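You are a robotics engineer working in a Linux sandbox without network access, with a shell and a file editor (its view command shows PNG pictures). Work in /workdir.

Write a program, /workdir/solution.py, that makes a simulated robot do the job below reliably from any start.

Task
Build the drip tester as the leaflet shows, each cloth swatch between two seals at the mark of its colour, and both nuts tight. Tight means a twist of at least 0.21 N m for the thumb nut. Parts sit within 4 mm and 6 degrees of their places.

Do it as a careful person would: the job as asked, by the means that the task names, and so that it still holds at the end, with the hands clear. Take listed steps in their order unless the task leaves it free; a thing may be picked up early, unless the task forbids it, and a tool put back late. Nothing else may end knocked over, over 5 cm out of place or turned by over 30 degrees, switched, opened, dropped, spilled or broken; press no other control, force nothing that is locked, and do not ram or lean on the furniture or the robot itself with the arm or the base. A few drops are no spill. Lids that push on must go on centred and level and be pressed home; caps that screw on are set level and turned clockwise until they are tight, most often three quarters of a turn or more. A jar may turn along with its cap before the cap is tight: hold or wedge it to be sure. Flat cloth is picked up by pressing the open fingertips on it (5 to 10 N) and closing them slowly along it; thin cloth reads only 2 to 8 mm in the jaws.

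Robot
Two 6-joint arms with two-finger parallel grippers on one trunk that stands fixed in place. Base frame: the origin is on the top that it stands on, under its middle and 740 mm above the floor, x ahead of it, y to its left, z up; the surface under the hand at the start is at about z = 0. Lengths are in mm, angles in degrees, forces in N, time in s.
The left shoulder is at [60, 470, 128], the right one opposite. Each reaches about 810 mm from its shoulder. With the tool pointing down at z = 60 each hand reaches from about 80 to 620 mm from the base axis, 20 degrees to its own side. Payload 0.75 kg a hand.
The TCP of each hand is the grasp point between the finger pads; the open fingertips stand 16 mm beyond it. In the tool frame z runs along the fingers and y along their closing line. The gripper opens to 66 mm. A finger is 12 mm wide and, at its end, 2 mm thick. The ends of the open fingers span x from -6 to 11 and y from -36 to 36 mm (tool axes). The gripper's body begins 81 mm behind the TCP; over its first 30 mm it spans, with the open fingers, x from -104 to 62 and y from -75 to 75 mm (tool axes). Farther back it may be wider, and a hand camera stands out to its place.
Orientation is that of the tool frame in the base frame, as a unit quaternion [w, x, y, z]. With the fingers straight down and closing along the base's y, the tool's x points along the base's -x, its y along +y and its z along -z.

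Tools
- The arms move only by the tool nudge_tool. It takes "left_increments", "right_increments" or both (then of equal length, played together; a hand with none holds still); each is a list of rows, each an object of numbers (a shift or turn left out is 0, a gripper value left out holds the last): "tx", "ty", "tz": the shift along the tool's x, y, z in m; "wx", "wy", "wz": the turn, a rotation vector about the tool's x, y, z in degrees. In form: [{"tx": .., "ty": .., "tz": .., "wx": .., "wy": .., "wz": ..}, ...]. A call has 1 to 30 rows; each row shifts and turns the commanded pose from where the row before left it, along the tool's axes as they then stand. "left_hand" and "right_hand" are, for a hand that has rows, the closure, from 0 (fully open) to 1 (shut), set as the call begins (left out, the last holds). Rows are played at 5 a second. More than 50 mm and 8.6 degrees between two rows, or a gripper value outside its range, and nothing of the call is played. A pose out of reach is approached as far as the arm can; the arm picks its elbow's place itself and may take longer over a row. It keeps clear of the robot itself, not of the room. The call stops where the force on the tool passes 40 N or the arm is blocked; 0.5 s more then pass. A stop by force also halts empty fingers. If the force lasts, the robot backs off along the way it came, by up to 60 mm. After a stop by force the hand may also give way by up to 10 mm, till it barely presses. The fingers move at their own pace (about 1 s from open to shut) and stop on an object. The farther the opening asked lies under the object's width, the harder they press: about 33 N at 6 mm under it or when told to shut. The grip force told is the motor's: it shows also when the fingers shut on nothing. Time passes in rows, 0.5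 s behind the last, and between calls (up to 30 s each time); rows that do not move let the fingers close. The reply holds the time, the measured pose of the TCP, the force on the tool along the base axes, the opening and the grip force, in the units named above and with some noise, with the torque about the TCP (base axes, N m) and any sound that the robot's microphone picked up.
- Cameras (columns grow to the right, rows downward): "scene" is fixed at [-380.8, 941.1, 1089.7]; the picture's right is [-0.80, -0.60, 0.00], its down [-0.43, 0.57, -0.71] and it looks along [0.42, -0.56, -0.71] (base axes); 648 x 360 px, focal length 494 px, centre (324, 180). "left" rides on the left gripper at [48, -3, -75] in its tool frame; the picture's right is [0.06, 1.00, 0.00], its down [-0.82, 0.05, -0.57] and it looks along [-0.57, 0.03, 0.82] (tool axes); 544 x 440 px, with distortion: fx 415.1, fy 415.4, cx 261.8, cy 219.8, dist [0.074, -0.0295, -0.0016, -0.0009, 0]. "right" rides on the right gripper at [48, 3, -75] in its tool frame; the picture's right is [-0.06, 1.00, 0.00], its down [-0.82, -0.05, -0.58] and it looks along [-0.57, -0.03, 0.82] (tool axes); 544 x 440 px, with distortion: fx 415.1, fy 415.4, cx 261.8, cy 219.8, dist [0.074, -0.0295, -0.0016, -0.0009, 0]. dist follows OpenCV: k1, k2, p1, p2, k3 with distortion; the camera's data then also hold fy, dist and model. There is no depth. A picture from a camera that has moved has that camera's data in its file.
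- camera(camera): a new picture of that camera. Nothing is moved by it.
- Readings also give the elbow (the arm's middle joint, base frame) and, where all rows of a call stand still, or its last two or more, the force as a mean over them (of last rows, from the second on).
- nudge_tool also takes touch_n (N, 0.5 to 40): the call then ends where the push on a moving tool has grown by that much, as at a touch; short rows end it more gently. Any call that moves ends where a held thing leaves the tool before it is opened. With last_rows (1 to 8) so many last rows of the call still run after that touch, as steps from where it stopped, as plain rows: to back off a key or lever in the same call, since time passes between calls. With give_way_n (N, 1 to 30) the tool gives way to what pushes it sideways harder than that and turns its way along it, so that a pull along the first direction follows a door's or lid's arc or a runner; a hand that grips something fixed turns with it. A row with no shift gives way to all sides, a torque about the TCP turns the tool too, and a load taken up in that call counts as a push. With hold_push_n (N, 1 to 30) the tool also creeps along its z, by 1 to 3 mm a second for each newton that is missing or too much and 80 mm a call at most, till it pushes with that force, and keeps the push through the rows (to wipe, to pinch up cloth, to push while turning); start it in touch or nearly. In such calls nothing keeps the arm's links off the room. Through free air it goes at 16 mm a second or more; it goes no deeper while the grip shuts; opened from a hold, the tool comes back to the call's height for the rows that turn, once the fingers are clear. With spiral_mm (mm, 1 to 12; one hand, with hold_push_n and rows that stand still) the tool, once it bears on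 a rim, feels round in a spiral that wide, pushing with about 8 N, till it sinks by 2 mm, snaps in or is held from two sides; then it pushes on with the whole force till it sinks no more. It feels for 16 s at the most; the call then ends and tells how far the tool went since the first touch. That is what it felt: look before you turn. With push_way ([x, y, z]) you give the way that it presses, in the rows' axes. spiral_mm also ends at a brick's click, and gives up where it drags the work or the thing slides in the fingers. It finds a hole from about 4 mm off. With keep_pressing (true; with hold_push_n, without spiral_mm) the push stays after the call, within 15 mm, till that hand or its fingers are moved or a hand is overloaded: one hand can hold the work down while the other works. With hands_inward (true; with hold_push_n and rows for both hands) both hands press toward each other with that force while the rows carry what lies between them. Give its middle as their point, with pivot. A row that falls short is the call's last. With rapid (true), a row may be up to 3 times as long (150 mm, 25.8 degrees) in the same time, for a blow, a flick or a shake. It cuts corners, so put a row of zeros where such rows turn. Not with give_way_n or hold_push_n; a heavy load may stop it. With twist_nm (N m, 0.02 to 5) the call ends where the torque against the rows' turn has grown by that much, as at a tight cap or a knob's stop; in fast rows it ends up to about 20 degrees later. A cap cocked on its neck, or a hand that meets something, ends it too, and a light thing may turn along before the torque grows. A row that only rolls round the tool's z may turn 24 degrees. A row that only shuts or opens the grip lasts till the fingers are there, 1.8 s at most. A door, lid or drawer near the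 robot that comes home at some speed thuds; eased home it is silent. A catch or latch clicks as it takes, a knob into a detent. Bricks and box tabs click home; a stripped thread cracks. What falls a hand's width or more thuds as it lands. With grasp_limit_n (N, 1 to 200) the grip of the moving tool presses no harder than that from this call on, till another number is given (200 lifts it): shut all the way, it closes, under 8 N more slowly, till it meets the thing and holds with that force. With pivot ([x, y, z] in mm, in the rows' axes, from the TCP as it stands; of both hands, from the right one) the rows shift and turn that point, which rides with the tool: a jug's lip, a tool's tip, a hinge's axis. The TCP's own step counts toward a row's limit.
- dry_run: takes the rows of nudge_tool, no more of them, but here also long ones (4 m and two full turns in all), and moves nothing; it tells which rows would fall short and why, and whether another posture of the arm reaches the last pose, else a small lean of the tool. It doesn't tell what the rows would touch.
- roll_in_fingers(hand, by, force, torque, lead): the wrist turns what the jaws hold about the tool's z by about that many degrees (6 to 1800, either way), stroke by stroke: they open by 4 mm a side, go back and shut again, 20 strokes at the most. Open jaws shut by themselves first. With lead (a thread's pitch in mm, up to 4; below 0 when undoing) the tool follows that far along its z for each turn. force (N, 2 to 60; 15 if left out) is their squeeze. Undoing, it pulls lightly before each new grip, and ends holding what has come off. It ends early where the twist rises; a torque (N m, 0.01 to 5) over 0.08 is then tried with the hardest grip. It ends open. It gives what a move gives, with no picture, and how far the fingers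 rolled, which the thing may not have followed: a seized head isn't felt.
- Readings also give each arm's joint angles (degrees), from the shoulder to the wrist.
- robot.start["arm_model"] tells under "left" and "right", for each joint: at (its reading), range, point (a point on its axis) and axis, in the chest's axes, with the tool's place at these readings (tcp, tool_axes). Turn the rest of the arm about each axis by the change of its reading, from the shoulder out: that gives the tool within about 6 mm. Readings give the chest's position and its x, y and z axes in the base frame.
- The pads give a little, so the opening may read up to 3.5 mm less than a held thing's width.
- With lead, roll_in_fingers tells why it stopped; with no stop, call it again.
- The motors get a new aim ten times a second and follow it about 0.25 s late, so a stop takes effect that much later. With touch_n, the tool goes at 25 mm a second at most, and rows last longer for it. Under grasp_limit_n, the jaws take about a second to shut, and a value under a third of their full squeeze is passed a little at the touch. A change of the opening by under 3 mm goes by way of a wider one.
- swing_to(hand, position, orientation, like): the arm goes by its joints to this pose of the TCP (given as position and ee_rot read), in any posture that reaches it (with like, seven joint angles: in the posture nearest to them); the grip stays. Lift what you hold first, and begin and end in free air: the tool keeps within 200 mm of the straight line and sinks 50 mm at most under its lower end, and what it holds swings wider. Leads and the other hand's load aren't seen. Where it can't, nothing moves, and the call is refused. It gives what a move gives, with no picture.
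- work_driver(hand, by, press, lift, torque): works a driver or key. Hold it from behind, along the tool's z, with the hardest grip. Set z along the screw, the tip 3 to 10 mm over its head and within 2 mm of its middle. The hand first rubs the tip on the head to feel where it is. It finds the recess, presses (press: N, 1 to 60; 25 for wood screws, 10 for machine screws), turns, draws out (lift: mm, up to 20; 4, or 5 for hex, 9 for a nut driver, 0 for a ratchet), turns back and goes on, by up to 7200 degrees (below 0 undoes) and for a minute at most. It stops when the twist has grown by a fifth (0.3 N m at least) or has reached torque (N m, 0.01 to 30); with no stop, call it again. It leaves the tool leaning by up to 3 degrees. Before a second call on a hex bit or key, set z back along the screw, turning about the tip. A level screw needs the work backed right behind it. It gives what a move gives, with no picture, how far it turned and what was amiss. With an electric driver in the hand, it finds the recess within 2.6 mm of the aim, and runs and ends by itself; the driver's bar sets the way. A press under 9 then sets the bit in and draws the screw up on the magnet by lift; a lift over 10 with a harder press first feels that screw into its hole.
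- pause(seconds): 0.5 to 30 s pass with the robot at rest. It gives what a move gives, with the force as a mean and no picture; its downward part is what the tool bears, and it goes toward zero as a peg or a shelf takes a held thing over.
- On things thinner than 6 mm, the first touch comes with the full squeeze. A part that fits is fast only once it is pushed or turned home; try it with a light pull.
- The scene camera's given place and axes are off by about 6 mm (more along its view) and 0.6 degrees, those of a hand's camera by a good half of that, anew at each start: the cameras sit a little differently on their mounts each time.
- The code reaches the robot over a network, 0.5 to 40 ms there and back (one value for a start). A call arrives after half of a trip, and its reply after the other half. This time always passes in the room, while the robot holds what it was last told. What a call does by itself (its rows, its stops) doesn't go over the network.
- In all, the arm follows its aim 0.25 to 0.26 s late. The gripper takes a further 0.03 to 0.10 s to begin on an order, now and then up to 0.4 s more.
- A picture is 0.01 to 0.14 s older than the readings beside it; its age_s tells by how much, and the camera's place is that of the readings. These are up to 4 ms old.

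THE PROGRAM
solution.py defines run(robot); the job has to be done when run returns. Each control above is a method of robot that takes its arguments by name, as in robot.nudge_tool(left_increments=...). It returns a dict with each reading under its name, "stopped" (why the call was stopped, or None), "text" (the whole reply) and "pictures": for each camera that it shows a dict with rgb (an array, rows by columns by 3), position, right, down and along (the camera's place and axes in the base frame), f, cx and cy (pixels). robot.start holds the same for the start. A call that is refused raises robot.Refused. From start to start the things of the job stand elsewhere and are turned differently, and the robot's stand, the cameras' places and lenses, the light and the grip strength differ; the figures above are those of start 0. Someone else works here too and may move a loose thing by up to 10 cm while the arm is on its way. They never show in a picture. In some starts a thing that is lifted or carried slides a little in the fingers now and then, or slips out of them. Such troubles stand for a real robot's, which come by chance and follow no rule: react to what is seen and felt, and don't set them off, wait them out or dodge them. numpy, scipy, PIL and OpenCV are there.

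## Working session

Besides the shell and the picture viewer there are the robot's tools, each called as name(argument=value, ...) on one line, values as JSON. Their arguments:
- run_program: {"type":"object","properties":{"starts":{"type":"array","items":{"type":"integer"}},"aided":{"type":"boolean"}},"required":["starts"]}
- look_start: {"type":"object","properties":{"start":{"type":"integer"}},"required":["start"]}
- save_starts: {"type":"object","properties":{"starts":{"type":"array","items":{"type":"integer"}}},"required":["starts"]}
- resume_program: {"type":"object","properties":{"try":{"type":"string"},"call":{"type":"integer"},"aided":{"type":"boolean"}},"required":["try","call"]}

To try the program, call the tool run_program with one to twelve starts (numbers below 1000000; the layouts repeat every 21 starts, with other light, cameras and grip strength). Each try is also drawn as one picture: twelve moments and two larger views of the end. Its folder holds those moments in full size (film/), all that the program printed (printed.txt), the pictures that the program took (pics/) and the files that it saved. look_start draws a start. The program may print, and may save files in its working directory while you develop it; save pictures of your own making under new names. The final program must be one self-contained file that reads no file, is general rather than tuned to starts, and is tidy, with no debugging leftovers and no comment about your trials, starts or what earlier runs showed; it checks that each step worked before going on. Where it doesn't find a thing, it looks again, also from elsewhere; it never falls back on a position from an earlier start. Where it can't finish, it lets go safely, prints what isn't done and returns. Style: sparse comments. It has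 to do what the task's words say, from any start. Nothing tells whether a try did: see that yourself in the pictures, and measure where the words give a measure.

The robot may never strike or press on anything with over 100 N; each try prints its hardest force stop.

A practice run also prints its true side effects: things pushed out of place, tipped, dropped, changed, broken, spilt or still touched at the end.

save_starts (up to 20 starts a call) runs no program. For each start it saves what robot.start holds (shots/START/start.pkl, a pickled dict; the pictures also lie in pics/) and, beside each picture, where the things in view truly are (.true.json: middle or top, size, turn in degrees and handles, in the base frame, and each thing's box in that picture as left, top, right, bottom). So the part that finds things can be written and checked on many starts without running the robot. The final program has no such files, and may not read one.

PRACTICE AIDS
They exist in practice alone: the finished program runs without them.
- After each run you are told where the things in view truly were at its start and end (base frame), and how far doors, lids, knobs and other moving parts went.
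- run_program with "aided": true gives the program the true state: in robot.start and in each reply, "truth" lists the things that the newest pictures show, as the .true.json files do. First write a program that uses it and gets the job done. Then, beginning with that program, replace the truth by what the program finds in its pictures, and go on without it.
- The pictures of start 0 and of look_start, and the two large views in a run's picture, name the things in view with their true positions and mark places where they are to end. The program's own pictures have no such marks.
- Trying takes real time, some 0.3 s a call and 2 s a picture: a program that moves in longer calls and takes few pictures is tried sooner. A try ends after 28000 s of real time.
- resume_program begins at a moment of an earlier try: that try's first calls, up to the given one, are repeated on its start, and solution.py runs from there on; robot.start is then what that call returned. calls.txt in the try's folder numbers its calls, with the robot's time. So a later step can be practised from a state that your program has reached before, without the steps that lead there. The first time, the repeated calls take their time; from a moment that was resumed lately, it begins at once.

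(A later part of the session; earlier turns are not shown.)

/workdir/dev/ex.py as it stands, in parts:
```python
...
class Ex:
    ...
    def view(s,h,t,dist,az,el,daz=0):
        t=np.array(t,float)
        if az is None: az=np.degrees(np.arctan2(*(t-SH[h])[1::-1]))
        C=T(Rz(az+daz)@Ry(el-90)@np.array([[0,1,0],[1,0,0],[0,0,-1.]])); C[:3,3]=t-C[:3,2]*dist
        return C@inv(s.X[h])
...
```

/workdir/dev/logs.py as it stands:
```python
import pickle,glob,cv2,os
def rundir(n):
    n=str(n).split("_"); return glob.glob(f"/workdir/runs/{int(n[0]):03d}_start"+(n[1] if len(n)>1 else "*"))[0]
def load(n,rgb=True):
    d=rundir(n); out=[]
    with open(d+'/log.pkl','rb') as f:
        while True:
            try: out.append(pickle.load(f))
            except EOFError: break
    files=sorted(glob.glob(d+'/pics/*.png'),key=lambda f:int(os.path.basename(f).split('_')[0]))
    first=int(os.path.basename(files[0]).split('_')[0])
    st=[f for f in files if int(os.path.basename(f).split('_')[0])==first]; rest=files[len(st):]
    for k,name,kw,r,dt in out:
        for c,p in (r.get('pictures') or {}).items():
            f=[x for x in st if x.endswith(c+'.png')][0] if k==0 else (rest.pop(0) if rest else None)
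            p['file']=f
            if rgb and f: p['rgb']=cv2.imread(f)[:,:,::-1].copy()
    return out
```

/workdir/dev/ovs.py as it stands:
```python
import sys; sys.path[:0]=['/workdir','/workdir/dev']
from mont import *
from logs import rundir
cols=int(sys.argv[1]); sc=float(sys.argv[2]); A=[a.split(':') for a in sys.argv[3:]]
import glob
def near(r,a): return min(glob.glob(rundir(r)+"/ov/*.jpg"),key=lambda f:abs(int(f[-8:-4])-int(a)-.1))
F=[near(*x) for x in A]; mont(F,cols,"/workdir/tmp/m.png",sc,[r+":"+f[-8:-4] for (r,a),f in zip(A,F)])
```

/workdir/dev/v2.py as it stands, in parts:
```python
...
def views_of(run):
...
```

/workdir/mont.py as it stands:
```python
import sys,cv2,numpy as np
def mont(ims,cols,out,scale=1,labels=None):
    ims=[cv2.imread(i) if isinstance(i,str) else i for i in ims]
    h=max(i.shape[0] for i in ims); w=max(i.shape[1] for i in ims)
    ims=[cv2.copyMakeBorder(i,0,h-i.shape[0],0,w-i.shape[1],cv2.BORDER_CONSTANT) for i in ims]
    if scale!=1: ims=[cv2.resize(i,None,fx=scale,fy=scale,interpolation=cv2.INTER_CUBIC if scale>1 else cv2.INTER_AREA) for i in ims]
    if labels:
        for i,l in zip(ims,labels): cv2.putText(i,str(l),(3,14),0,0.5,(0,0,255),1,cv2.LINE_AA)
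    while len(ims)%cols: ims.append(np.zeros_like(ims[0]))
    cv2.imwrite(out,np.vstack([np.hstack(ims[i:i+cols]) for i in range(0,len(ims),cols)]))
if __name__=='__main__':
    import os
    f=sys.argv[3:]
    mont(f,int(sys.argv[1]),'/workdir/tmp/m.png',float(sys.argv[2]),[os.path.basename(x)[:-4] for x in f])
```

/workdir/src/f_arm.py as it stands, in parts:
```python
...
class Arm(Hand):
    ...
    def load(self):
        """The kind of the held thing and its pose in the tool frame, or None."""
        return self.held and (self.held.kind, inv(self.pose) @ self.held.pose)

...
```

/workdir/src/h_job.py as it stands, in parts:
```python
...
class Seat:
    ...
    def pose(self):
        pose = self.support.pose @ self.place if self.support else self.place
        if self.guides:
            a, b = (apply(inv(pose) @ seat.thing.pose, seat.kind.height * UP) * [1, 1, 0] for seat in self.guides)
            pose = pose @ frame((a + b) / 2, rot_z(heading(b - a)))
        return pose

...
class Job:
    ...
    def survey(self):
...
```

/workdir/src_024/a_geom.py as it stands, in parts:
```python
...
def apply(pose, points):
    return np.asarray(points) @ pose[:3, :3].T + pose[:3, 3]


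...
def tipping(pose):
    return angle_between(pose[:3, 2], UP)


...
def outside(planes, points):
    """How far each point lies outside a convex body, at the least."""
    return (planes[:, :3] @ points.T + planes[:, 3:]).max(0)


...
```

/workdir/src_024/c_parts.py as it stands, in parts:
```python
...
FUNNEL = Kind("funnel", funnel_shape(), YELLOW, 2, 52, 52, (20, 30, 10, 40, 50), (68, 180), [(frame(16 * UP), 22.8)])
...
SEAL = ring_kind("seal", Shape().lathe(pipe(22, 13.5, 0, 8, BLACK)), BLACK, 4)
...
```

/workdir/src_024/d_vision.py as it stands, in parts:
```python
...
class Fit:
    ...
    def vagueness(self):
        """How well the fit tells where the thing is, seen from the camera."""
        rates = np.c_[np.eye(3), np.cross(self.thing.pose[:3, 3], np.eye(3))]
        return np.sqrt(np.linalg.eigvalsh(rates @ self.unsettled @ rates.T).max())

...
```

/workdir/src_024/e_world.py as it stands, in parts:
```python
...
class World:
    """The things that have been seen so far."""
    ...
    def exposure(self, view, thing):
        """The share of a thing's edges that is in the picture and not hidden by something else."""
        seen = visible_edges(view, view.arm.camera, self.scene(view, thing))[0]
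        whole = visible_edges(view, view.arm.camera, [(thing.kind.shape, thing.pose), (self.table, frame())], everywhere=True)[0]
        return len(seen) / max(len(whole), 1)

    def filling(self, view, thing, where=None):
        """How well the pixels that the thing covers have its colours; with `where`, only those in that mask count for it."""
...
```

View /workdir/tmp/m.png

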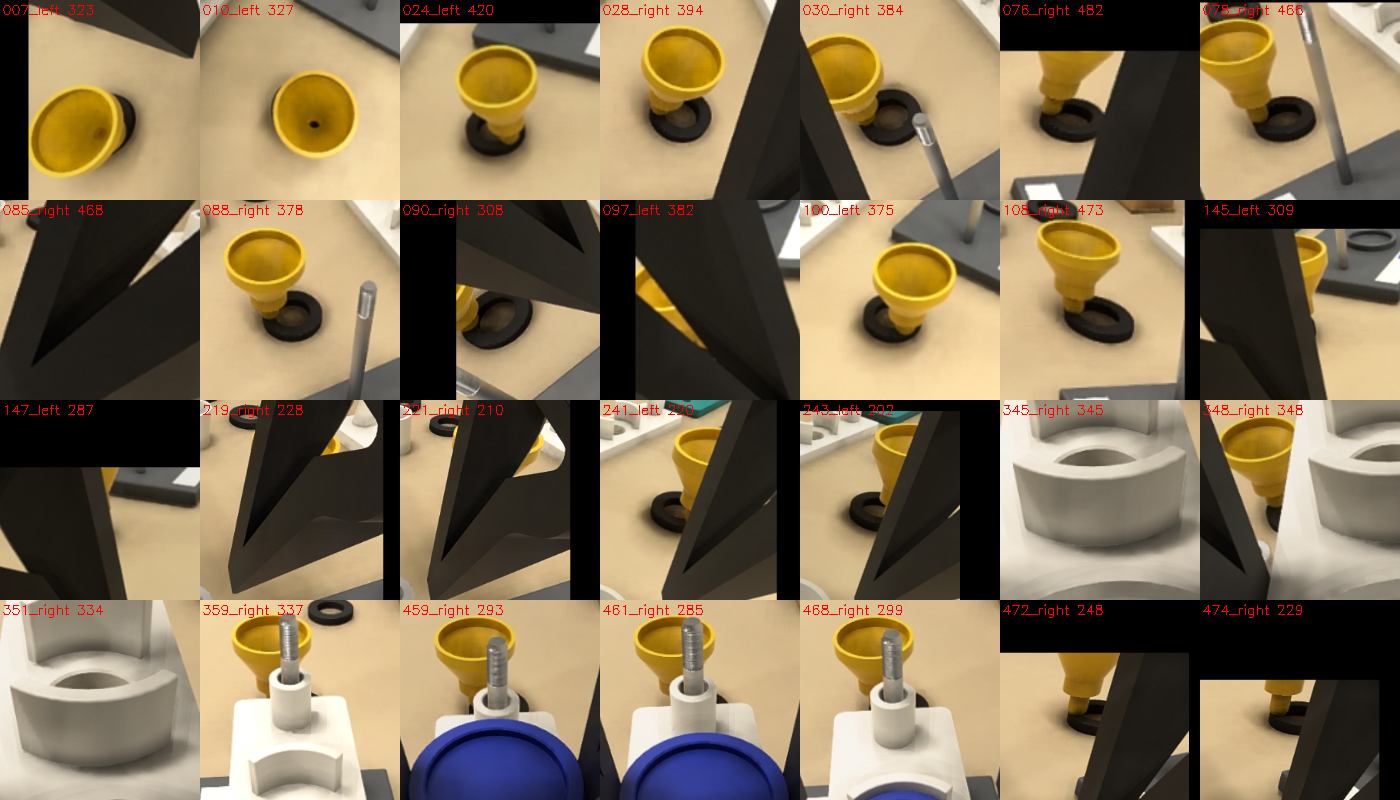

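```bash
cd /workdir/dev && export OMP_NUM_THREADS=1 OPENBLAS_NUM_THREADS=1 && cat > /workdir/tmp/c2.py <<'E'
import sys; sys.path.insert(0,'/workdir/dev')
from v2 import *
w,H,views,truth,ok=views_of(sys.argv[1])
conv=World.convincing
def c2(s,view,fit,where):
    r=conv(s,view,fit,where); t=fit.thing
    if t.kind in (SEAL,FUNNEL) and norm(t.pose[:2,3]-[285,97])<45:
        cr=[(o.kind.name,round(outside(o.kind.planes, apply(inv(o.pose), [t.centre]))[0],1),o.pose[:3,3].round()) for o in s.things if norm(o.centre-t.centre)<70]
        print(view.k,t.kind.name,t.pose[:3,3].round(),r,'agr %.2f n %d vag %.1f exp %.2f fill %.2f'%(fit.agreement,fit.count,fit.vagueness(),s.exposure(view,t),s.filling(view,t)),s.wariness,cr)
    return r
World.convincing=c2
w.survey(views)
for t in w.things: print(t.kind.name,t.pose[:3,3].round(),round(t.credit,2),round(tipping(t.pose)))
E
python /workdir/tmp/c2.py 24_109 | cut -c1-220; cat /workdir/src/c_parts.py | sed -n 1,150p
```

```text
6 funnel [269. 119.   7.] True agr 0.83 n 53 vag 1.4 exp 0.95 fill 0.98 0.2 []
6 funnel [271. 119.   4.] True agr 0.74 n 53 vag 1.6 exp 0.95 fill 1.00 0.2 []
10 seal [298.  96.  -0.] False agr 0.82 n 38 vag 0.2 exp 0.48 fill 0.72 0.2 [('funnel', np.float64(11.2), array([284., 103.,   9.]))]
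23 seal [299.  96.  -0.] False agr 0.69 n 52 vag 0.2 exp 0.65 fill 0.56 0.2 [('funnel', np.float64(11.1), array([284., 102.,   8.]))]
25 seal [294.  94.  -0.] False agr 0.67 n 58 vag 0.2 exp 0.70 fill 0.64 0.2 [('funnel', np.float64(11.5), array([279., 100.,   8.]))]
25 seal [294.  94.  -0.] False agr 0.67 n 58 vag 0.2 exp 0.70 fill 0.63 0.1 [('funnel', np.float64(11.7), array([279., 100.,   9.]))]
23 seal [294.  94.  -0.] False agr 0.71 n 52 vag 0.2 exp 0.66 fill 0.57 0.1 [('funnel', np.float64(11.6), array([279., 100.,   9.]))]
10 seal [294.  94.  -0.] False agr 0.82 n 38 vag 0.2 exp 0.47 fill 0.72 0.1 [('funnel', np.float64(11.7), array([279., 100.,   9.]))]
10 seal [294.  94.  -0.] False agr 0.82 n 38 vag 0.2 exp 0.47 fill 0.72 0.0 [('funnel', np.float64(11.5), array([280., 100.,   8.]))]
23 seal [294.  94.  -0.] False agr 0.69 n 52 vag 0.2 exp 0.66 fill 0.56 0.0 [('funnel', np.float64(11.4), array([280., 100.,   8.]))]
25 seal [295.  94.  -0.] False agr 0.67 n 58 vag 0.2 exp 0.70 fill 0.64 0.0 [('funnel', np.float64(11.6), array([279., 100.,   9.]))]
base [ 292. -109.    0.] 5.64 0
yoke [ 546. -488.    0.] 1.3 0
white plate [422.  79.   0.] 5.0 0
teal plate [ 425. -194.    0.] 5.35 0
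leaflet [527. -87.   0.] 3.2 0
wooden block [423. 303.   0.] 2.11 0
funnel [498. 281.   0.] 1.65 1
funnel [280. 100.   9.] 1.42 0
tube [ 326. -290.    0.] 2.31 0
tube [ 208. -303.    0.] 1.62 0
cup [528. 357.   0.] 2.8 0
cup [255. 227.   0.] 2.1 0
seal [333. 249.  -0.] 3.72 0
seal [208. 429.  -0.] 3.1 0
seal [308. 328.  -0.] 2.1 0
blue hoop [ 389. -467.   -0.] 2.38 0
orange hoop [151. -45.  -0.] 5.23 0
nut [ 298. -409.   -0.] 1.92 0
nut [ 289. -525.   -0.] 1.42 0
sleeve [139. 278.   0.] 2.1 0
sleeve [623. 264.   0.] 1.98 0

# ------------------------------------------------------------------- parts

ENDS = (-1, 1)
OPEN = 65.9
ROD, STATION, FLOOR, ROD_TOP = 106.6, 40.0, 13.4, 127.0


def base_shape():
    shape = Shape().slab((260, 116), 0, FLOOR, GREY, 2, side=MIRROR)
    shape.slab((241.6, 20.5), FLOOR, FLOOR + 0.1, WHITE, y=-44.2)
    for end, colour in zip(ENDS, (BLUE, ORANGE)):
        shape.slab((42.4, 14.4), FLOOR, FLOOR + 0.2, colour, 2, x=end * 48.3, y=-44.3)
        shape.lathe(solid(MIRROR, (4, FLOOR), (4, ROD_TOP - 1), (3, ROD_TOP), (0, ROD_TOP)), end * ROD)
        shape.lathe(pipe(23.6, 22.1, FLOOR, FLOOR + 2.6, GREY), end * STATION)
    return shape


def pair(x, radius):
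    return [(end * x, 0, radius) for end in ENDS]


def white_shape():
    shape = Shape().slab((248, 56), 0, 10, WHITE, 4, pair(STATION, 13.3) + pair(ROD, 5.7), side=MIRROR)
    for end in ENDS:
        shape.lathe(pipe(9.4, 5.7, 10, 34, WHITE), end * ROD)
        shape.lathe(pipe(27, 22.7, 10, 29.7, WHITE), end * STATION, arc=0.7)
    return shape


def teal_shape():
    shape = Shape().slab((248, 56), 0, 10, TEAL, 4, pair(STATION, 11.7) + pair(ROD, 5.6))
    for end in ENDS:
        shape.lathe(pipe(20, 16.3, 10, 28, TEAL), end * STATION)
    return shape


def yoke_shape():
    shape = Shape().slab((122, 42), 10.7, 17, GREY, 4, pair(STATION, 7.9))
    for end in ENDS:
        shape.lathe(pipe(19.3, 16, 0, 10.7, GREY), end * STATION)
    return shape


def hoop_shape(colour):
    return Shape().lathe(solid(colour, (0, 4), (18, 4), (18, 0), (22, 0), (22, 8), (18, 8), (18, 4)))


def funnel_shape():
    return Shape().lathe(solid(YELLOW, (3, 0), (5.5, 0), (5.5, 13.5), (11.4, 13.5), (11.4, 21.5), (26, 48),
                               (26, 56), (23, 56), (23, 48), (4, 17.5), (3, 0)))


def cup_shape():
    return Shape(WHITE).lathe([(0, 0, WHITE), (20, 0, MIRROR)] + solid(WHITE, (20, 36), (17, 36), (17, 3), (0, 3)))


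def nut_shape():
    return Shape().lathe(solid(BRASS, (4.7, 0), (8.6, 0), (8.6, 4.5), (15, 4.5), (15, 15.5), (4.7, 15.5), (4.7, 0)))


def sleeve_shape():
    return Shape(STEEL).lathe([(5, 0, STEEL), (10, 0, MIRROR), (10, 50, STEEL), (5, 50, BORE), (5, 0, BORE)])


def leaflet_shape():
    foot = np.array([[-210, 0, 0], [210, 0, 0], [210, 197, 0], [-210, 197, 0]])
    sheet = foot * [1, 0.02, 0]
    return Shape().prism(foot, foot + UP, WHITE, spacing=8).prism(sheet, sheet + [0, 142, 260], WHITE, spacing=8)


class Kind:
    """What is known of a sort of thing.

    The fingers close over `width` at the height `grip`, tilted by one of `tilts` (best first) when it is
    built in. `rests` are the angles by which it may lie tipped over, and `holds` other places (a frame with
    y along the closing line, and the width there) by which to get it out of a tight spot.
    """

    def __init__(self, name, shape, colour, count=1, width=0, grip=0, tilts=(), rests=(), holds=()):
        self.name, self.shape, self.colour, self.count = name, shape, colour, count
        self.width, self.grip, self.tilts, self.rests = width, grip, tilts, rests
        self.round, self.holds = not shape.prisms, [(frame(grip * UP), width), *holds]
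        self.low, self.high = shape.points.min(0), shape.points.max(0)
        self.height = self.high[2]
        self.planes = hull(shape.points)

    def middle(self, tipped):
        """The height of what shows most of its colour when it lies on the table."""
        share = 1 if self.colour == STEEL and not tipped else 0.55
        return apply(self.resting(tipped), share * self.height * UP)[2]

    def rest_near(self, tipped):
        return min((0, *self.rests), key=lambda rest: abs(rest - tipped))

    def at_rest(self, pose):
        return abs(self.rest_near(tipping(pose)) - tipping(pose)) < 10

    def resting(self, tipped):
        """Its pose when it lies on the table, centred over the origin."""
        turned = frame(rotation=rot_y(tipped))
        return shifted(turned, -apply(turned, self.height / 2 * UP) * [1, 1, 0]
                       - apply(turned, self.shape.points)[:, 2].min() * UP)


def off_centre(width, grip):
    return [(frame([end * x, 0, grip]), width) for x in (20, 40) for end in ENDS]


def by_ends(radius, height):
    return [(frame(height / 2 * UP, rot_x(90 * end)) @ frame(max(0, radius - 10) * UP), height) for end in ENDS]


def ring_kind(name, shape, colour, count):
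    return Kind(name, shape, colour, count, 44, 6, (10, 0, 20, -10, 30), (90,), by_ends(22, 8))


BASE = Kind("base", base_shape(), GREY)
LEAFLET = Kind("leaflet", leaflet_shape(), WHITE)
BLOCK = Kind("wooden block", Shape().slab((122, 40), 0, 26, WOOD, 4, pair(STATION, 7.9)), WOOD)
LOWER = Kind("white plate", white_shape(), WHITE, 1, 56, 6, (10, 0, 20, 30, 40), (), off_centre(56, 6))
UPPER = Kind("teal plate", teal_shape(), TEAL, 1, 56, 6, (10, 0, 20, 30, 40), (), off_centre(56, 6))
YOKE = Kind("yoke", yoke_shape(), GREY, 1, 42, 14, (20, 10, 30, 0, 40, 50), (), off_centre(42, 14))
FUNNEL = Kind("funnel", funnel_shape(), YELLOW, 2, 52, 52, (20, 30, 10, 40, 50), (68, 180), [(frame(16 * UP), 22.8)])
TUBE = Kind("tube", Shape().lathe(pipe(15, 12.5, 0, 120, GLASS)), GLASS, 2, 30, 92, (0, 10, 20, -10, -20, 30, 40), (90,),
            [(frame(z * UP), 30) for z in (60, 110)])
CUP = Kind("cup", cup_shape(), WHITE, 2, 40, 26, (10, 0, 20, 30, -10, 40, -20), (90, 180), by_ends(20, 36))
SEAL = ring_kind("seal", Shape().lathe(pipe(22, 13.5, 0, 8, BLACK)), BLACK, 4)
BLUE_HOOP = ring_kind("blue hoop", hoop_shape(BLUE), BLUE, 1)
ORANGE_HOOP = ring_kind("orange hoop", hoop_shape(ORANGE), ORANGE, 1)
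NUT = Kind("nut", nut_shape(), BRASS, 2, 30, 9, (0,), (90, 180), by_ends(12, 15.5))
SLEEVE = Kind("sleeve", sleeve_shape(), STEEL, 2, 20, 36, (10, 0, 20, 30, -10, 40), (90,), by_ends(10, 50))
REVERSIBLE = (SLEEVE, TUBE)
# One end of these has edges that the other lacks; so large a share of them must show for it to be that end.
TWO_FACED = {CUP: 0.27, NUT: 0.7}
KINDS = (BASE, YOKE, LOWER, UPPER, LEAFLET, BLOCK, FUNNEL, TUBE, CUP, SEAL, BLUE_HOOP, ORANGE_HOOP, NUT, SLEEVE)

# --------------------------------------------------------- the robot's body

ARM_FOOT = Shape().lathe(solid(VAGUE, (105, 0), (105, 15), (75, 15), (65, 100), (50, 180), (0, 180)))
POLE = Shape().lathe(solid(VAGUE, (53, 0), (53, 48), (43, 50), (40, 95), (22, 105), (22, 600), (0, 600)))
FIXTURES = [(ARM_FOOT, frame(shoulder * [1, 1, 0])) for shoulder in SHOULDER.values()] + [(POLE, frame())]
FINGER_OUTLINE = np.array([[17, 19.8, -25], [8.88, 1.67, 16], [8.88, 0.07, 16], [-1.08, 0, 16], [-15.8, 4.07, -25]])
FINGER_ROOT = [[22, 30.7, -50], [-24.6, 6.5, -50], [24, 5, -50], [-20, 70, -50], [15, 70, -50]]
FINGERS = {side: convex(np.vstack([FINGER_OUTLINE[1:4], FINGER_ROOT]) * [1, side, 1], VAGUE) for side in ENDS}
MOUNT = {hand: frame([48, 3 * s, -74.5], rot_z(3.45 * s) @ rot_y(-35.1) @ rot_z(90)) for hand, s in SIDE.items()}
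```

```bash
cd /workdir && grep -E "MOVE|TROUBLE|DROP|FOUND|DEFEAT|CRASH|END" runs/024_start113/trace.txt | cut -c1-150 | tail -42; cat src/f_arm.py
```

```text
2225 TROUBLE the seal slipped out of the fingers
2229   FOUND seal [(array([403., 429.,  26.]), 'tip 0', '0.96', 1)]
2231   FOUND seal [(array([403., 429.,  26.]), 'tip 1', '0.96', 2)]
2234   FOUND seal [(array([404., 428.,  25.]), 'tip 1', '0.94', 3)]
2236 MOVE t=535 real=1032 seal [289. 438.  -0.] tip 0 left cost 0.8 tilt 10 turn 345  -> white plate [-40.   0.  10.]
2262 MOVE t=562 real=1074 orange hoop [ 222. -395.   -0.] tip 0 right cost 1.3 tilt 10 turn 45  -> white plate [40.  0. 18.]
2283 MOVE t=594 real=1119 blue hoop [ 403. -254.   -0.] tip 0 right cost 6.6 tilt 30 turn 75  -> white plate [-40.   0.  18.]
2305 MOVE t=624 real=1164 seal [330. 284.  -0.] tip 0 left cost 0.4 tilt 10 turn 285  -> white plate [40.  0. 26.]
2326 MOVE t=656 real=1205 seal [403. 429.  26.] tip 1 left cost 1.3 tilt 10 turn 150  -> white plate [-40.   0.  26.]
2344 MOVE t=680 real=1239 teal plate [402. -75.   0.] tip 0 right cost 3.6 tilt 30 turn 0  -> base [ 0.   0.  97.9]
2384 MOVE t=721 real=1303 nut [ 161. -143.   -0.] tip 0 right cost 0.3 tilt 0 turn 75  -> base [106.6   0.  108.4]
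2454 TROUBLE the nut is not tight
2459   FOUND base [(array([255.,  31.,   0.]), 'tip 0', '0.70', 0)]
2508   FOUND tube [(array([223., -99.,  15.]), 'tip 90', '0.82', 1)]
2511   FOUND tube [(array([133., -34.,  29.]), 'tip 90', '0.89', 2)]
2511   FOUND nut []
2560 MOVE t=949 real=1759 nut [ 171. -101.   -0.] tip 0 right cost 2.0 tilt 20 turn 60  -> table [140.  80.   0.]
2589 MOVE t=979 real=1795 nut [140.  82.   0.] tip 0 left cost 0.0 tilt 0 turn 255  -> base [-106.6    0.   108.4]
2592   FOUND tube [(array([ 230., -107.,   29.]), 'tip 90', '1.00', 3)]
3093 MOVE t=1101 real=2103 tube [ 229. -106.   28.] tip 90 left cost 10.8 tilt 60 turn 192  -> table [140. 100.   0.]
3108 TROUBLE the tube slipped out of the fingers
3147 MOVE t=1205 real=2197 tube [ 240. -237.    0.] tip 0 right cost 1.2 tilt 10 turn 60  -> teal plate [40.  0. 10.]
3164   FOUND tube [(array([331., 286.,  15.]), 'tip 90', '0.94', 1)]
3174   FOUND tube [(array([404., 383.,  15.]), 'tip 90', '0.97', 2)]
3177   FOUND tube [(array([403., 383.,  15.]), 'tip 90', '0.95', 3)]
3249 MOVE t=1251 real=2289 tube [332. 287.  15.] tip 90 left cost 6.0 tilt 50 turn 179  -> table [420. 320.   0.]
3267 MOVE t=1288 real=2324 tube [419. 319.   0.] tip 0 left cost 0.4 tilt 0 turn 330  -> teal plate [-40.   0.  10.]
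3287 MOVE t=1317 real=2370 yoke [ 535. -327.    0.] tip 0 right cost 1.2 tilt 20 turn 0  -> teal plate [  0.   0. 120.]
3297 TROUBLE the yoke slipped out of the fingers
3301   FOUND yoke [(array([ 527., -327.,    0.]), 'tip 0', '0.90', 1)]
3303   FOUND yoke [(array([ 527., -328.,    0.]), 'tip 0', '0.92', 2)]
3305   FOUND yoke [(array([ 526., -328.,    0.]), 'tip 0', '0.76', 3)]
3309 MOVE t=1353 real=2412 yoke [ 526. -328.    0.] tip 0 right cost 1.0 tilt 20 turn 0  -> teal plate [  0.   0. 120.]
3338   FOUND wooden block [(array([417., 452.,   0.]), 'tip 0', '0.97', 0)]
3342 MOVE t=1389 real=2465 funnel [251. 359.   1.] tip 1 left cost 0.1 tilt 20 turn 330  -> yoke [-40.    0.    1.5]
3371 MOVE t=1426 real=2522 funnel [500. 555.  -0.] tip 3 left cost 1.4 tilt 20 turn 30  -> yoke [40.   0.   1.5]
3373   FOUND funnel [(array([613., 559.,   8.]), 'tip 66', '1.00', 1)]
3373 TROUBLE the funnel is not where it was
3376   FOUND funnel [(array([625., 558.,   8.]), 'tip 68', '0.94', 2)]
3378   FOUND funnel [(array([626., 558.,   8.]), 'tip 68', '0.96', 3)]
3378 MOVE t=1438 real=2539 funnel [626. 558.   8.] tip 68 left cost 3.6 tilt 30 turn 358  -> yoke [40.   0.   1.5]
3407 END t=1485 real=2602


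# --------------------------------------------------------------------- arm

class Trouble(Exception):
    """A step did not work."""


class Defeat(Exception):
    """The job can't be finished."""


MISHAPS = (Trouble, ValueError, RuntimeError)  # the last two come from fits and hulls that degenerate


class Arm(Hand):
    """Moves a hand to true poses in spite of the give and the friction in its joints.

    A joint comes to rest short of its aim by its sag and its play; both are learnt from move to move.
    """

    SAG = np.array([0, 0.17, 0.2, 0, 0, 0])
    PLAY = np.array([0.3, 0.55, 0.5, 0.12, 0.12, 0.25])
    DRIFT = np.array([[0.04, 0.3, 0.35, 0.03, 0.1, 0.03], [0.05, 0.08, 0.08, 0.02, 0.02, 0.03]]).T
    SCATTER = np.array([0.08, 0.09, 0.09, 0.2, 0.2, 0.25])

    def __init__(self, robot, belief, name):
        super().__init__(belief, name)
        self.robot, self.stopped, self.verdicts, self.span = robot, None, {}, 0
        self.lag, self.lag_cov = np.c_[np.zeros(6), self.PLAY], np.zeros((6, 2, 2))
        self.doubt_lag(1.5)
        self.read(robot.start)
        self.forget_aim()

    def read(self, reply):
        w, x, y, z = reply[f"{self.name}_ee_rot"]
        q = inverse(self.name, frame(reply[f"{self.name}_position"], Rotation.from_quat([x, y, z, w]).as_matrix()))
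        told = np.delete(reply[f"{self.name}_joint angles"], 2)
        self.q = q if q is not None and np.abs(q - told).max() < 1 else told
        self.width, self.force = reply[f"{self.name}_grip_width"], np.array(reply[f"{self.name}_force"])
        self.stopped = reply.get("stopped") or ("out of reach" if "out of reach" in reply.get("text", "") else None)

    def aim_for(self, q, way=0):
        return q - self.SAG * gravity(self.name, q) + self.lag[:, 0] + way * self.lag[:, 1]

    def doubt_lag(self, share):
        self.lag_cov += (share * self.DRIFT[..., None])**2 * np.eye(2)

    def learn_lag(self, way, scatter):
        rates = np.c_[np.ones(6), way] * np.abs(way)[:, None]
        shared = np.einsum("jab,jb->ja", self.lag_cov, rates)
        gain = shared / ((shared * rates).sum(1) + scatter**2)[:, None]
        self.lag = self.lag + gain * np.clip(self.aim - self.aim_for(self.q, way), -0.8, 0.8)[:, None]
        self.lag[:, 1] = np.clip(self.lag[:, 1], 0.3 * self.PLAY, 1.8 * self.PLAY)
        self.lag_cov = self.lag_cov - gain[:, :, None] * shared[:, None]

    def forget_aim(self):
        self.aim, self.aim_known = self.aim_for(self.q), False

    def renew_aim(self):
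        """After a stop the robot's own aim is unknown; a swing to where the hand is sets it."""
        aim = self.aim_for(self.q)
        pose = forward(self.name, aim)
        x, y, z, w = Rotation.from_matrix(pose[:3, :3]).as_quat()
        try:
            self.read(self.robot.swing_to(hand=self.name, position=pose[:3, 3].tolist(), orientation=[w, x, y, z],
                                          like=np.insert(aim, 2, 0).tolist()))
        except self.robot.Refused:
            return
        self.aim, self.aim_known = aim, not self.stopped

    def rows(self, steps):
        return {f"{self.name}_increments": [dict(zip(("tx", "ty", "tz", "wx", "wy", "wz"), step.tolist()))
                                            for step in steps * np.repeat([1e-3, 1], 3)]}

    def steps_through(self, aims):
        poses = [forward(self.name, q) for q in [self.aim, *aims]]
        return np.array([step_between(a, b) for a, b in zip(poses, poses[1:])])

    def allowed(self, pose):
        """Whether the robot lets the hand come this close to its own body."""
        inward = min((SHOULDER[self.name] - pose[:3, 3]) * [1, 1, 0], -pose[:3, 3] * [1, 1, 0], key=norm)
        if norm(inward) > 225:
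            return True
        key = (*(pose[:3, 3] / 6).round(), *(pose[:3, :3].ravel() * 12).round())
        if key not in self.verdicts:
            low = self.joints_for(shifted(pose, 4 * inward / norm(inward) - 2 * UP))
            if low is None:
                return False
            aims = [*np.linspace(self.aim, low - [0, 10, 0, 0, 0, 0], 5)[1:], self.aim_for(low)]
            self.verdicts[key] = self.robot.dry_run(**self.rows(self.steps_through(aims)))["text"]
        return "other arm" in self.verdicts[key] or not any(f"(row {row}" in self.verdicts[key] for row in (4, 5))

    def send(self, steps, **options):
        for first in range(0, len(steps), 30):
            try:
                self.read(self.robot.nudge_tool(**self.rows(steps[first:first + 30]), **options))
            except self.robot.Refused as refusal:
                self.stopped = str(refusal)
            if self.stopped:
                return self.forget_aim()

    def steer(self, aims, **options):
        steps, self.aim = self.steps_through(aims), aims[-1]
        self.send(steps, **options)
        if np.abs(self.aim - self.q).max() > 6:
            self.forget_aim()
        if self.held and not self.grips(self.span):
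            raise Trouble(f"the {self.held.kind.name} slipped out of the fingers")
        if self.stopped:
            raise Trouble(f"the {self.name} arm was stopped: {self.stopped}")

    def follow(self, path, stride=45.0, touching=False, **options):
        """Goes through these joint readings, and eases into the last."""

        def between(start, end):
            poses = [forward(self.name, q) for q in np.linspace(start, end, 5)]
            steps = np.array([step_between(a, b) for a, b in zip(poses, poses[1:])])
            count = 4 * max(norm(steps[:, :3], axis=1).max() / stride, norm(steps[:, 3:], axis=1).max() / 7.8)
            return list(np.linspace(start, end, int(count) + 2)[1:])

        aims, at, way, before = [self.aim], self.q, np.zeros(6), self.q
        for goal in path:
            moving = np.abs(goal - at) > 0.04
            way = np.where(moving, np.sign(goal - at), way)
            start, end = (np.where(moving, self.aim_for(q, way), aims[-1]) for q in (at, goal))
            if len(aims) == 1 and np.abs(start - self.aim)[:3].max() > 0.3:
                aims += between(self.aim, start)
            aims += between(aims[-1], end)
            at = goal
        if norm(aims[-1] - aims[-2]) > 1.5:
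            aims[-1:] = [aims[-2] + share * (aims[-1] - aims[-2]) for share in (0.6, 0.9, 1)]
        self.steer(aims[1:], **options)
        self.doubt_lag(0.1 + min(norm(at - before) / 40, 1))
        if self.aim_known and not touching:
            self.learn_lag(way, self.SCATTER * (1 + stride / 30 + 2 * ~moving))

    def straight(self, pose, stride=12.0, touching=False, **options):
        start = self.pose
        count = int(norm(pose[:3, 3] - start[:3, 3]) / 30) + 1
        path = [self.joints_for(stepped(start, k / count * step_between(start, pose))) for k in range(1, count + 1)]
        if any(goal is None for goal in path):
            raise Trouble("out of reach")
        self.follow(path, stride, touching, **options)

    def roll(self, to, rate, width, **options):
        """Sets the jaws, then turns the last joint; tells whether the twist ended the turn."""
        by = SIDE[self.name] * (to - self.aim[5])
        count = int(abs(by) / rate) + 1
        self.aim = np.r_[self.aim[:5], to]
        self.send(np.outer([0] * 3 + [by / count] * count, np.eye(6)[5]), **self.closure(width), **options)
        if self.stopped and "torque" not in self.stopped:
            raise Trouble(f"the {self.name} arm was stopped: {self.stopped}")
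        return bool(self.stopped)

    def relax(self):
        """Stops pressing on whatever the hand touches."""
        self.steer([self.aim_for(self.q)])

    def miss(self, pose, point):
        """How far a point of the tool must still shift, and the tool turn, in base axes."""
        now = self.pose
        return np.r_[apply(pose, point) - apply(now, point), rotvec(pose[:3, :3] @ now[:3, :3].T)]

    def settle(self, pose, point, tolerances, tries=3):
        for _ in range(tries):
            if norm(self.miss(pose, point) / tolerances) < 1:
                break
            self.straight(pose, stride=5)

    def closure(self, width):
        return {f"{self.name}_hand": float(np.clip(1 - width / (OPEN + 0.6), 0, 1) * (width < OPEN))}

    def jaws(self, width):
        self.send(np.zeros((1, 6)), **self.closure(width))
        self.doubt_lag(0.5)

    def grips(self, width):
        return -min(5, 0.45 * width) < self.width - width < 2.5

    @property
    def load(self):
        """The kind of the held thing and its pose in the tool frame, or None."""
        return self.held and (self.held.kind, inv(self.pose) @ self.held.pose)

    def picture(self):
        return View(self.robot.camera(camera=self.name)["pictures"][self.name], self)
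```

```bash
cd /workdir && awk '$1>=2344 && $1<=2515' runs/024_start113/trace.txt | cut -c1-190 | head -120
```

```text
2344   look base:0.83 whit:1.00 seal:0.77 seal:0.79  B [275.1 107.6]
2344   SEATED [-0.2  0.6 -0.1 -0.   0.2  0. ] 0.7936507936507936
2344 MOVE t=680 real=1239 teal plate [402. -75.   0.] tip 0 right cost 3.6 tilt 30 turn 0  -> base [ 0.   0.  97.9]
2344  pick
2344  park
2345   l to [360. 470. 260.] miss [ 1.7 -1.3  0.9  0.1 -0.1  0.1] F [ 2. -0.  1.]
2346   r to [ 398.7 -111.5   77.2] miss [ 1.9 -1.8  0.3  0.  -0.1 -0.4] F [ 0.  1. -0.]
2347   look base:0.84 teal:1.00 seal:0.92 blue:1.00 slee:0.00  B [275.3 107.7]
2348   r to [ 399.4 -100.5   58.2] miss [ 0.7  2.4  1.8  0.4 -0.5 -0.1] F [-2. -2. -0.]
2349   look base:0.86 whit:0.88 teal:1.00 seal:0.91 blue:0.92  B [275.4 107.7]
2350   r to [399.6 -97.5  53. ] miss [-0.6  0.8 -0.9 -0.2  0.2 -0.1] F [-0. -1. -0.]
2351   r to [401.2 -78.5  20. ] miss [ 2.5  1.1 -0.1  0.2 -0.1  0.1] F [-1. -2.  2.]
2352   r to [401.2 -78.5  20. ] miss [ 0.   0.5 -0.8 -0.1  0.  -0.2] F [-1. -2.  1.]
2353   jaws 0 -> 55.8 
2354   r to [401.6 -79.   45.7] miss [-0.7  2.   3.2  0.5 -0.1 -0.1] F [-1.  1. -4.]
2354  place
2355   r to [274.9 103.9 172.8] miss [ 4.3 -1.6  2.6  0.1  0.  -0.8] F [-2. -4. -3.]
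2356   look teal:0.99 held [-0.07  0.03  0.12 -0.02 -0.21 -0.03] B [275.4 107.7]
2357   r to [274.9 103.8 172.9] miss [-0.2 -0.1  1.   0.1 -0.  -0.2] F [ 0.  2. -3.]
2357  peek
2360   r to [344.5  95.9 177.9] miss [-5.1  2.9 -3.1 -0.   0.1  0.4] F [-3. -5. -2.]
2361   look base:0.69 teal:0.96 seal:0.68 held [-0.17  0.03  0.15 -0.02 -0.16 -0.03] B [275.4 107.9]
2362   r to [274.9 103.9 172.8] miss [ 5.6 -0.4  0.7  0.3  0.1 -0.5] F [ 3.  6. -1.]
2363   r to [274.9 103.9 158.8] miss [ 1.6 -0.3 -1.   0.2 -0.  -0.3] F [-0. -0.  0.]
2364   look teal:0.94 held [-0.21  0.02  0.15 -0.05 -0.16 -0.02] B [275.4 107.9]
2365   r to [274.9 103.9 151.8] miss [ 1.   0.4 -1.9  0.1 -0.2 -0.4] F [ 2.  4. -2.]
2366   r to [274.9 103.9 151.8] miss [ 0.3  1.   0.7  0.2 -0.2 -0.2] F [ 2.  5. -2.]
2367   r to [274.9 103.9 151.8] miss [-1.1  0.  -2.9 -0.5  0.3  0. ] F [ 1.  1. -2.]
2368   r to [274.9 103.9 151.8] miss [-0.3  0.  -1.3 -0.3  0.2  0.1] F [-1. -2. -2.]
2368   homed [-0.36 -0.   -1.24 -0.32  0.22  0.11]
2369   r to [274.9 103.8 139.8] miss [0.7 1.  3.8 0.2 0.  0.1] F [ 1. -1.  0.]
2369   rise [ 1.16 -0.54 17.25] 21.099999999999994
2370   r to [274.9 103.8 115.7] miss [-0.2 -0.4 -4.5 -0.5 -0.2  0.1] F [-1. -4. 10.]
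2370   deep [-0.47  0.07  1.52]
2370  release
2372   jaws 62 -> 61.8 
2373   r to [271.6  71.2 176.9] miss [-0.   1.2 -1.5 -0.3 -0.  -0.1] F [ 1.  3. -0.]
2374   look base:0.79 teal:0.88  B [275.5 107.9]
2374   SEATED [ 0.1 -0.1  0.1 -0.   0.2 -0.1] 0.8777777777777778
2384 MOVE t=721 real=1303 nut [ 161. -143.   -0.] tip 0 right cost 0.3 tilt 0 turn 75  -> base [106.6   0.  108.4]
2384  pick
2385   r to [ 160.8 -143.2   61.5] miss [ 1.4 -0.8  1.7 -0.4 -0.1 -0.6] F [0. 0. 1.]
2386   look base:0.67 nut:0.75 nut:0.86  B [275.5 108.1]
2387   r to [ 160.4 -143.4   39.5] miss [-1.6 -1.4  1.3 -0.3  0.1 -0. ] F [1. 0. 1.]
2388   look nut:0.76 nut:0.86  B [275.6 108.1]
2389   r to [ 160.5 -143.4   33.5] miss [ 1.2 -2.5  0.1 -0.5 -0.1  0.3] F [-1. -0.  0.]
2390   r to [ 160.5 -143.4   33.5] miss [-1.  -1.5 -3.8 -0.9  0.2  0. ] F [ 0.  2. -0.]
2391   r to [ 160.5 -143.4   33.5] miss [-1.3 -3.2 -1.  -0.4 -0.  -0.3] F [-1. -2.  0.]
2392   r to [ 160.5 -143.4   33.5] miss [-0.2 -0.3 -0.3 -0.1  0.1 -0.1] F [ 1.  1. -1.]
2393   r to [ 160.5 -143.4   19. ] miss [ 2.  -1.5  0.4 -0.  -0.2  0.2] F [-1.  0. -0.]
2394   r to [ 160.5 -143.4   19. ] miss [ 0.8 -0.7  0.3  0.  -0.1 -0.2] F [ 0.  2. -0.]
2395   jaws 0 -> 28.2 
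2396   r to [ 160.7 -143.2   43.7] miss [-0.7  0.3  0.2  0.2  0.  -0.1] F [-1.  1. -2.]
2396  place
2397   r to [261.3   2.9 170.7] miss [ 0.   2.5 -1.3 -0.2  0.   0.4] F [-3. -4. -1.]
2398   look base:0.79 teal:0.70 nut:1.00 held [-1.1   1.68  1.22 -0.14 -0.62 -0.68] B [275.7 108.3]
2399   r to [263.    1.8 157.9] miss [ 0.2 -0.4  0.3 -0.1  0.1  0.2] F [-0. -1.  1.]
2400   look base:0.82 teal:0.74 nut:0.91 held [-1.08  1.74  1.26 -0.29 -0.75 -0.51] B [275.6 108.3]
2401   r to [263.    1.9 150.9] miss [-2.2 -1.3 -1.3 -0.4  0.2  0.2] F [-1.  1.  0.]
2402   r to [263.    1.9 150.9] miss [-0.5 -0.9 -0.9 -0.2  0.1 -0. ] F [1. 3. 1.]
2403   r to [263.    1.9 150.9] miss [-0.4 -0.9 -0.9 -0.2  0.1 -0. ] F [ 1.  2. -0.]
2403   homed [-0.43 -0.95 -0.96 -0.2   0.1  -0.  ]
2404   r to [263.    1.9 138.9] miss [-0.2 -2.  -3.  -0.4  0.1 -0. ] F [2. 2. 0.]
2404   rise [-2.03 -0.03 13.66] 10.599999999999994
2404  release
2406   jaws 36 -> 35.9 
2406  screw_down
2407   jaws 42 -> 41.3 
2409   r to [263.3   2.4 129.9] miss [ 1.  -1.5  2.9 -0.1 -0.1 -0.2] F [ 2.  4. -0.]
2410   r to [263.3   2.4 129.9] miss [-0.1 -1.7 -1.7 -0.5  0.2  0.1] F [ 1.  2. -1.]
2411   r to [263.3   2.4 129.9] miss [0.2 0.7 1.9 0.2 0.1 0.1] F [-0. -1.  0.]
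2412   stroke True -87.93486238293607 26.6 [ 6.37  3.53 17.64]
2413   jaws 42 -> 41.7 
2414   r to [259.    7.8 146.1] miss [ 0.2  0.9  3.3  0.4 -0.1 -0.4] F [ 0.  0. -1.]
2416   r to [263.    4.9 152.4] miss [ 1.8  0.   0.4  0.   0.1 -0. ] F [-2. -4. -1.]
2417   look base:0.03?  B [275.6 108.3]
2418   r to [263.    4.9 141.4] miss [-0.8 -1.2  0.5 -0.2  0.   0.1] F [-0. -1.  0.]
2419   r to [263.    4.9 128.9] miss [-0.8 -0.2 -2.5 -0.4  0.3  0.1] F [2. 4. 3.]
2420   r to [263.    4.9 128.9] miss [-1.1 -0.2 -2.2 -0.4  0.1  0.3] F [-1. -2.  2.]
2421   r to [263.    4.9 128.9] miss [-1.   0.2 -1.6 -0.   0.4 -0.1] F [-0. -3.  1.]
2422   r to [263.    4.9 128.9] miss [-0.4  0.9 -0.3  0.2  0.3 -0.1] F [ 1. -1.  6.]
2423   tight False 0.26 -29.046425389845673 9.2 [ 1.32 -2.08 18.67]
2424   jaws 42 -> 41.3 
2425   r to [263.4   2.4 147.2] miss [ 0.5  0.6  2.3  0.2 -0.1  0.1] F [ 1.  1. -0.]
2427   r to [263.    4.9 152.4] miss [-0.3 -0.5  0.3  0.1  0.1  0.2] F [ 0. -0. -0.]
2428   look   B [275.6 108.3]
2429   r to [263.    4.9 141.4] miss [ 0.1 -0.4  2.2  0.1  0.   0.1] F [ 2.  3. -0.]
2430   r to [263.    4.9 128.9] miss [-0.7 -0.2 -2.4 -0.1  0.1  0.3] F [2. 2. 3.]
2431   r to [263.    4.9 128.9] miss [-0.4  0.7 -1.3  0.  -0.   0.3] F [ 0. -2.  4.]
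2432   tight False 0.24666666666666667 -28.870670755626513 10.3 [ 2.06 -2.6  17.31]
2433   jaws 42 -> 41.0 
2434   r to [264.5   2.6 145.9] miss [ 1.9 -0.   2.7  0.2 -0.1 -0.2] F [-0.  0. -0.]
2436   r to [263.    4.9 152.4] miss [ 1.1  1.5  3.6  0.4 -0.1  0.2] F [-2. -3. -1.]
2437   look   B [275.6 108.3]
2438   r to [263.    4.9 141.4] miss [-0.2 -1.1  1.9  0.2 -0.2  0.1] F [ 0. -0.  1.]
2439   r to [263.    4.9 128.9] miss [-1.3  1.2 -0.   0.2 -0.   0.3] F [2. 2. 3.]
2440   r to [263.    4.9 128.9] miss [-1.4  1.9  0.5  0.3  0.1  0.3] F [2. 3. 1.]
2441   r to [263.    4.9 128.9] miss [-1.4  1.   0.4  0.2  0.1  0.3] F [-1. -5.  2.]
2442   r to [263.    4.9 128.9] miss [-1.9  0.3 -0.4  0.1  0.2 -0.1] F [ 1. -2.  1.]
2443   tight False 0.23333333333333334 -29.567688135348742 11.1 [ 3.3  -3.8  21.21]
2444   jaws 42 -> 41.2 
2445   r to [262.5   4.2 149.5] miss [ 0.7 -0.3 -0.4  0.1 -0.1  0. ] F [ 0. -1.  0.]
2447   r to [263.    4.9 152.4] miss [ 1.  -0.   2.4  0.2 -0.2 -0. ] F [ 1.  1. -0.]
2448   look   B [275.6 108.3]
2449   r to [263.    4.9 141.4] miss [ 0.1 -0.8 -0.4  0.1 -0.   0.1] F [1. 3. 1.]
2450   r to [263.    4.9 128.9] miss [-0.4  1.2 -0.7 -0.1 -0.   0.3] F [2. 2. 1.]
2451   tight False 0.22 -29.056887465803943 7.5 [-0.3  -1.24 21.35]
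2452   jaws 42 -> 41.6 
2453   r to [261.5   2.  164.7] miss [-0.3  0.9  4.8  0.3 -0.1  0.3] F [-2. -2. -2.]
2454   look   B [275.6 108.3]
2454 TROUBLE the nut is not tight
2454 PRINT Trying again: the nut is not tight. 
2454  recover
2455   jaws 52.0 -> 51.9 
2455  examine
2455  park
2457   r to [ 360. -470.  260.] miss [ 0.9 -1.2  1.7 -0.2 -0.4  0. ] F [ 2. -1.  1.]
2458   l to [223.  196.5 220. ] miss [ 3.6 -0.8  2.3  0.2 -0.   0.1] F [0. 1. 1.]
2459   FOUND base [(array([255.,  31.,   0.]), 'tip 0', '0.70', 0)]
2459   look base:0.70 tube:0.00? tube:0.00  B [254.6  31.2]
```

```bash
cd /workdir/dev && python ovs.py 4 0.62 24_113:2398 24_113:2400 24_113:2417 24_113:2428 24_113:2454 24_113:2459 24_113:2508 24_113:2511; python - <<'E'
from lib import *
L=load('24_113')
for k,n,kw,r,dt in L:
    if 2403<=k<=2419 and n!='camera':
        rows=kw.get('right_increments',[])
        print(k,n,len(rows),{a:b for a,b in kw.items() if 'incre' not in a},r.get('clock'),r.get('right_position'),r.get('right_force'),r.get('right_grip_width'),r.get('stopped'))
        t=r['text']; print('    ',[l for l in t.split('\n') if not l.startswith(('left','right','chest','clock'))])
E
```

```text
2403 nudge_tool 1 {} 745.2 [264.9, 4.3, 154.2] [1.3, 1.9, -0.1] 28.2 None
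     []
2404 nudge_tool 4 {} 746.6 [264.7, 5.4, 144.3] [2.2, 2.3, 0.2] 28.2 None
     []
2405 nudge_tool 1 {} 747.3 [264.7, 5.7, 144.0] [-1.8, -3.1, -1.7] 28.2 None
     []
2406 nudge_tool 1 {'right_hand': 0.4586466165413534} 748.2 [264.9, 5.6, 147.0] [-0.6, -3.3, -1.6] 35.9 None
     []
2407 nudge_tool 1 {'right_hand': 0.368421052631579} 749.2 [265.1, 5.6, 147.0] [0.0, -2.5, 0.4] 41.3 None
     []
2408 nudge_tool 10 {'right_hand': 0.368421052631579} 751.7 [265.3, 7.1, 146.3] [0.5, 0.6, 0.7] 41.3 None
     []
2409 nudge_tool 8 {} 753.8 [262.6, 1.0, 129.3] [1.5, 4.4, -0.1] 41.3 None
     []
2410 nudge_tool 3 {} 755.0 [263.6, 1.1, 133.8] [0.8, 2.3, -0.9] 41.3 None
     []
2411 nudge_tool 5 {} 756.5 [263.4, -1.2, 130.3] [-0.4, -0.8, 0.2] 41.3 None
     []
2412 nudge_tool 17 {'right_hand': 1.0, 'twist_nm': 0.15} 759.5 [258.0, 7.7, 128.3] [-1.9, -2.2, -0.1] 26.6 stopped in row 7 (right hand): the torque grew by the amount asked; the commanded pose is now the measured one
     ['stopped in row 7 (right hand): the torque grew by the amount asked; the commanded pose is now the measured one']
2413 nudge_tool 1 {'right_hand': 0.368421052631579} 760.4 [258.3, 7.7, 128.3] [-0.7, 1.4, -0.1] 41.7 None
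     []
2414 nudge_tool 5 {} 762.0 [258.1, 6.7, 145.0] [0.0, 0.5, -1.4] 41.7 None
     []
2415 swing_to 0 {'hand': 'right', 'position': [258.52041205478235, 8.558185000920354, 157.8239957499344], 'orientation': [np.float64(-0.010807895665556682), np.float64(0.9797155204839187), np.float64(-0.19639761590554103), np.float64(0.03832316245857348)], 'like': [69.05808245041199, 32.34393696577183, 0.0, 56.21678805163862, -4.123708294855428, 89.4827395533059, -88.3041388265624]} 762.7 [258.6, 7.5, 144.3] [0.6, 0.6, 0.3] 41.7 None
     []
2416 nudge_tool 14 {'right_hand': 0.368421052631579} 766.2 [262.1, 6.3, 154.2] [-2.1, -3.9, -1.1] 41.7 None
     []
2418 nudge_tool 4 {} 768.2 [264.6, 7.4, 142.8] [-0.3, -0.7, 0.5] 41.7 None
     []
2419 nudge_tool 6 {} 769.9 [264.6, 6.4, 133.3] [1.6, 3.7, 3.1] 41.7 None
     []
```

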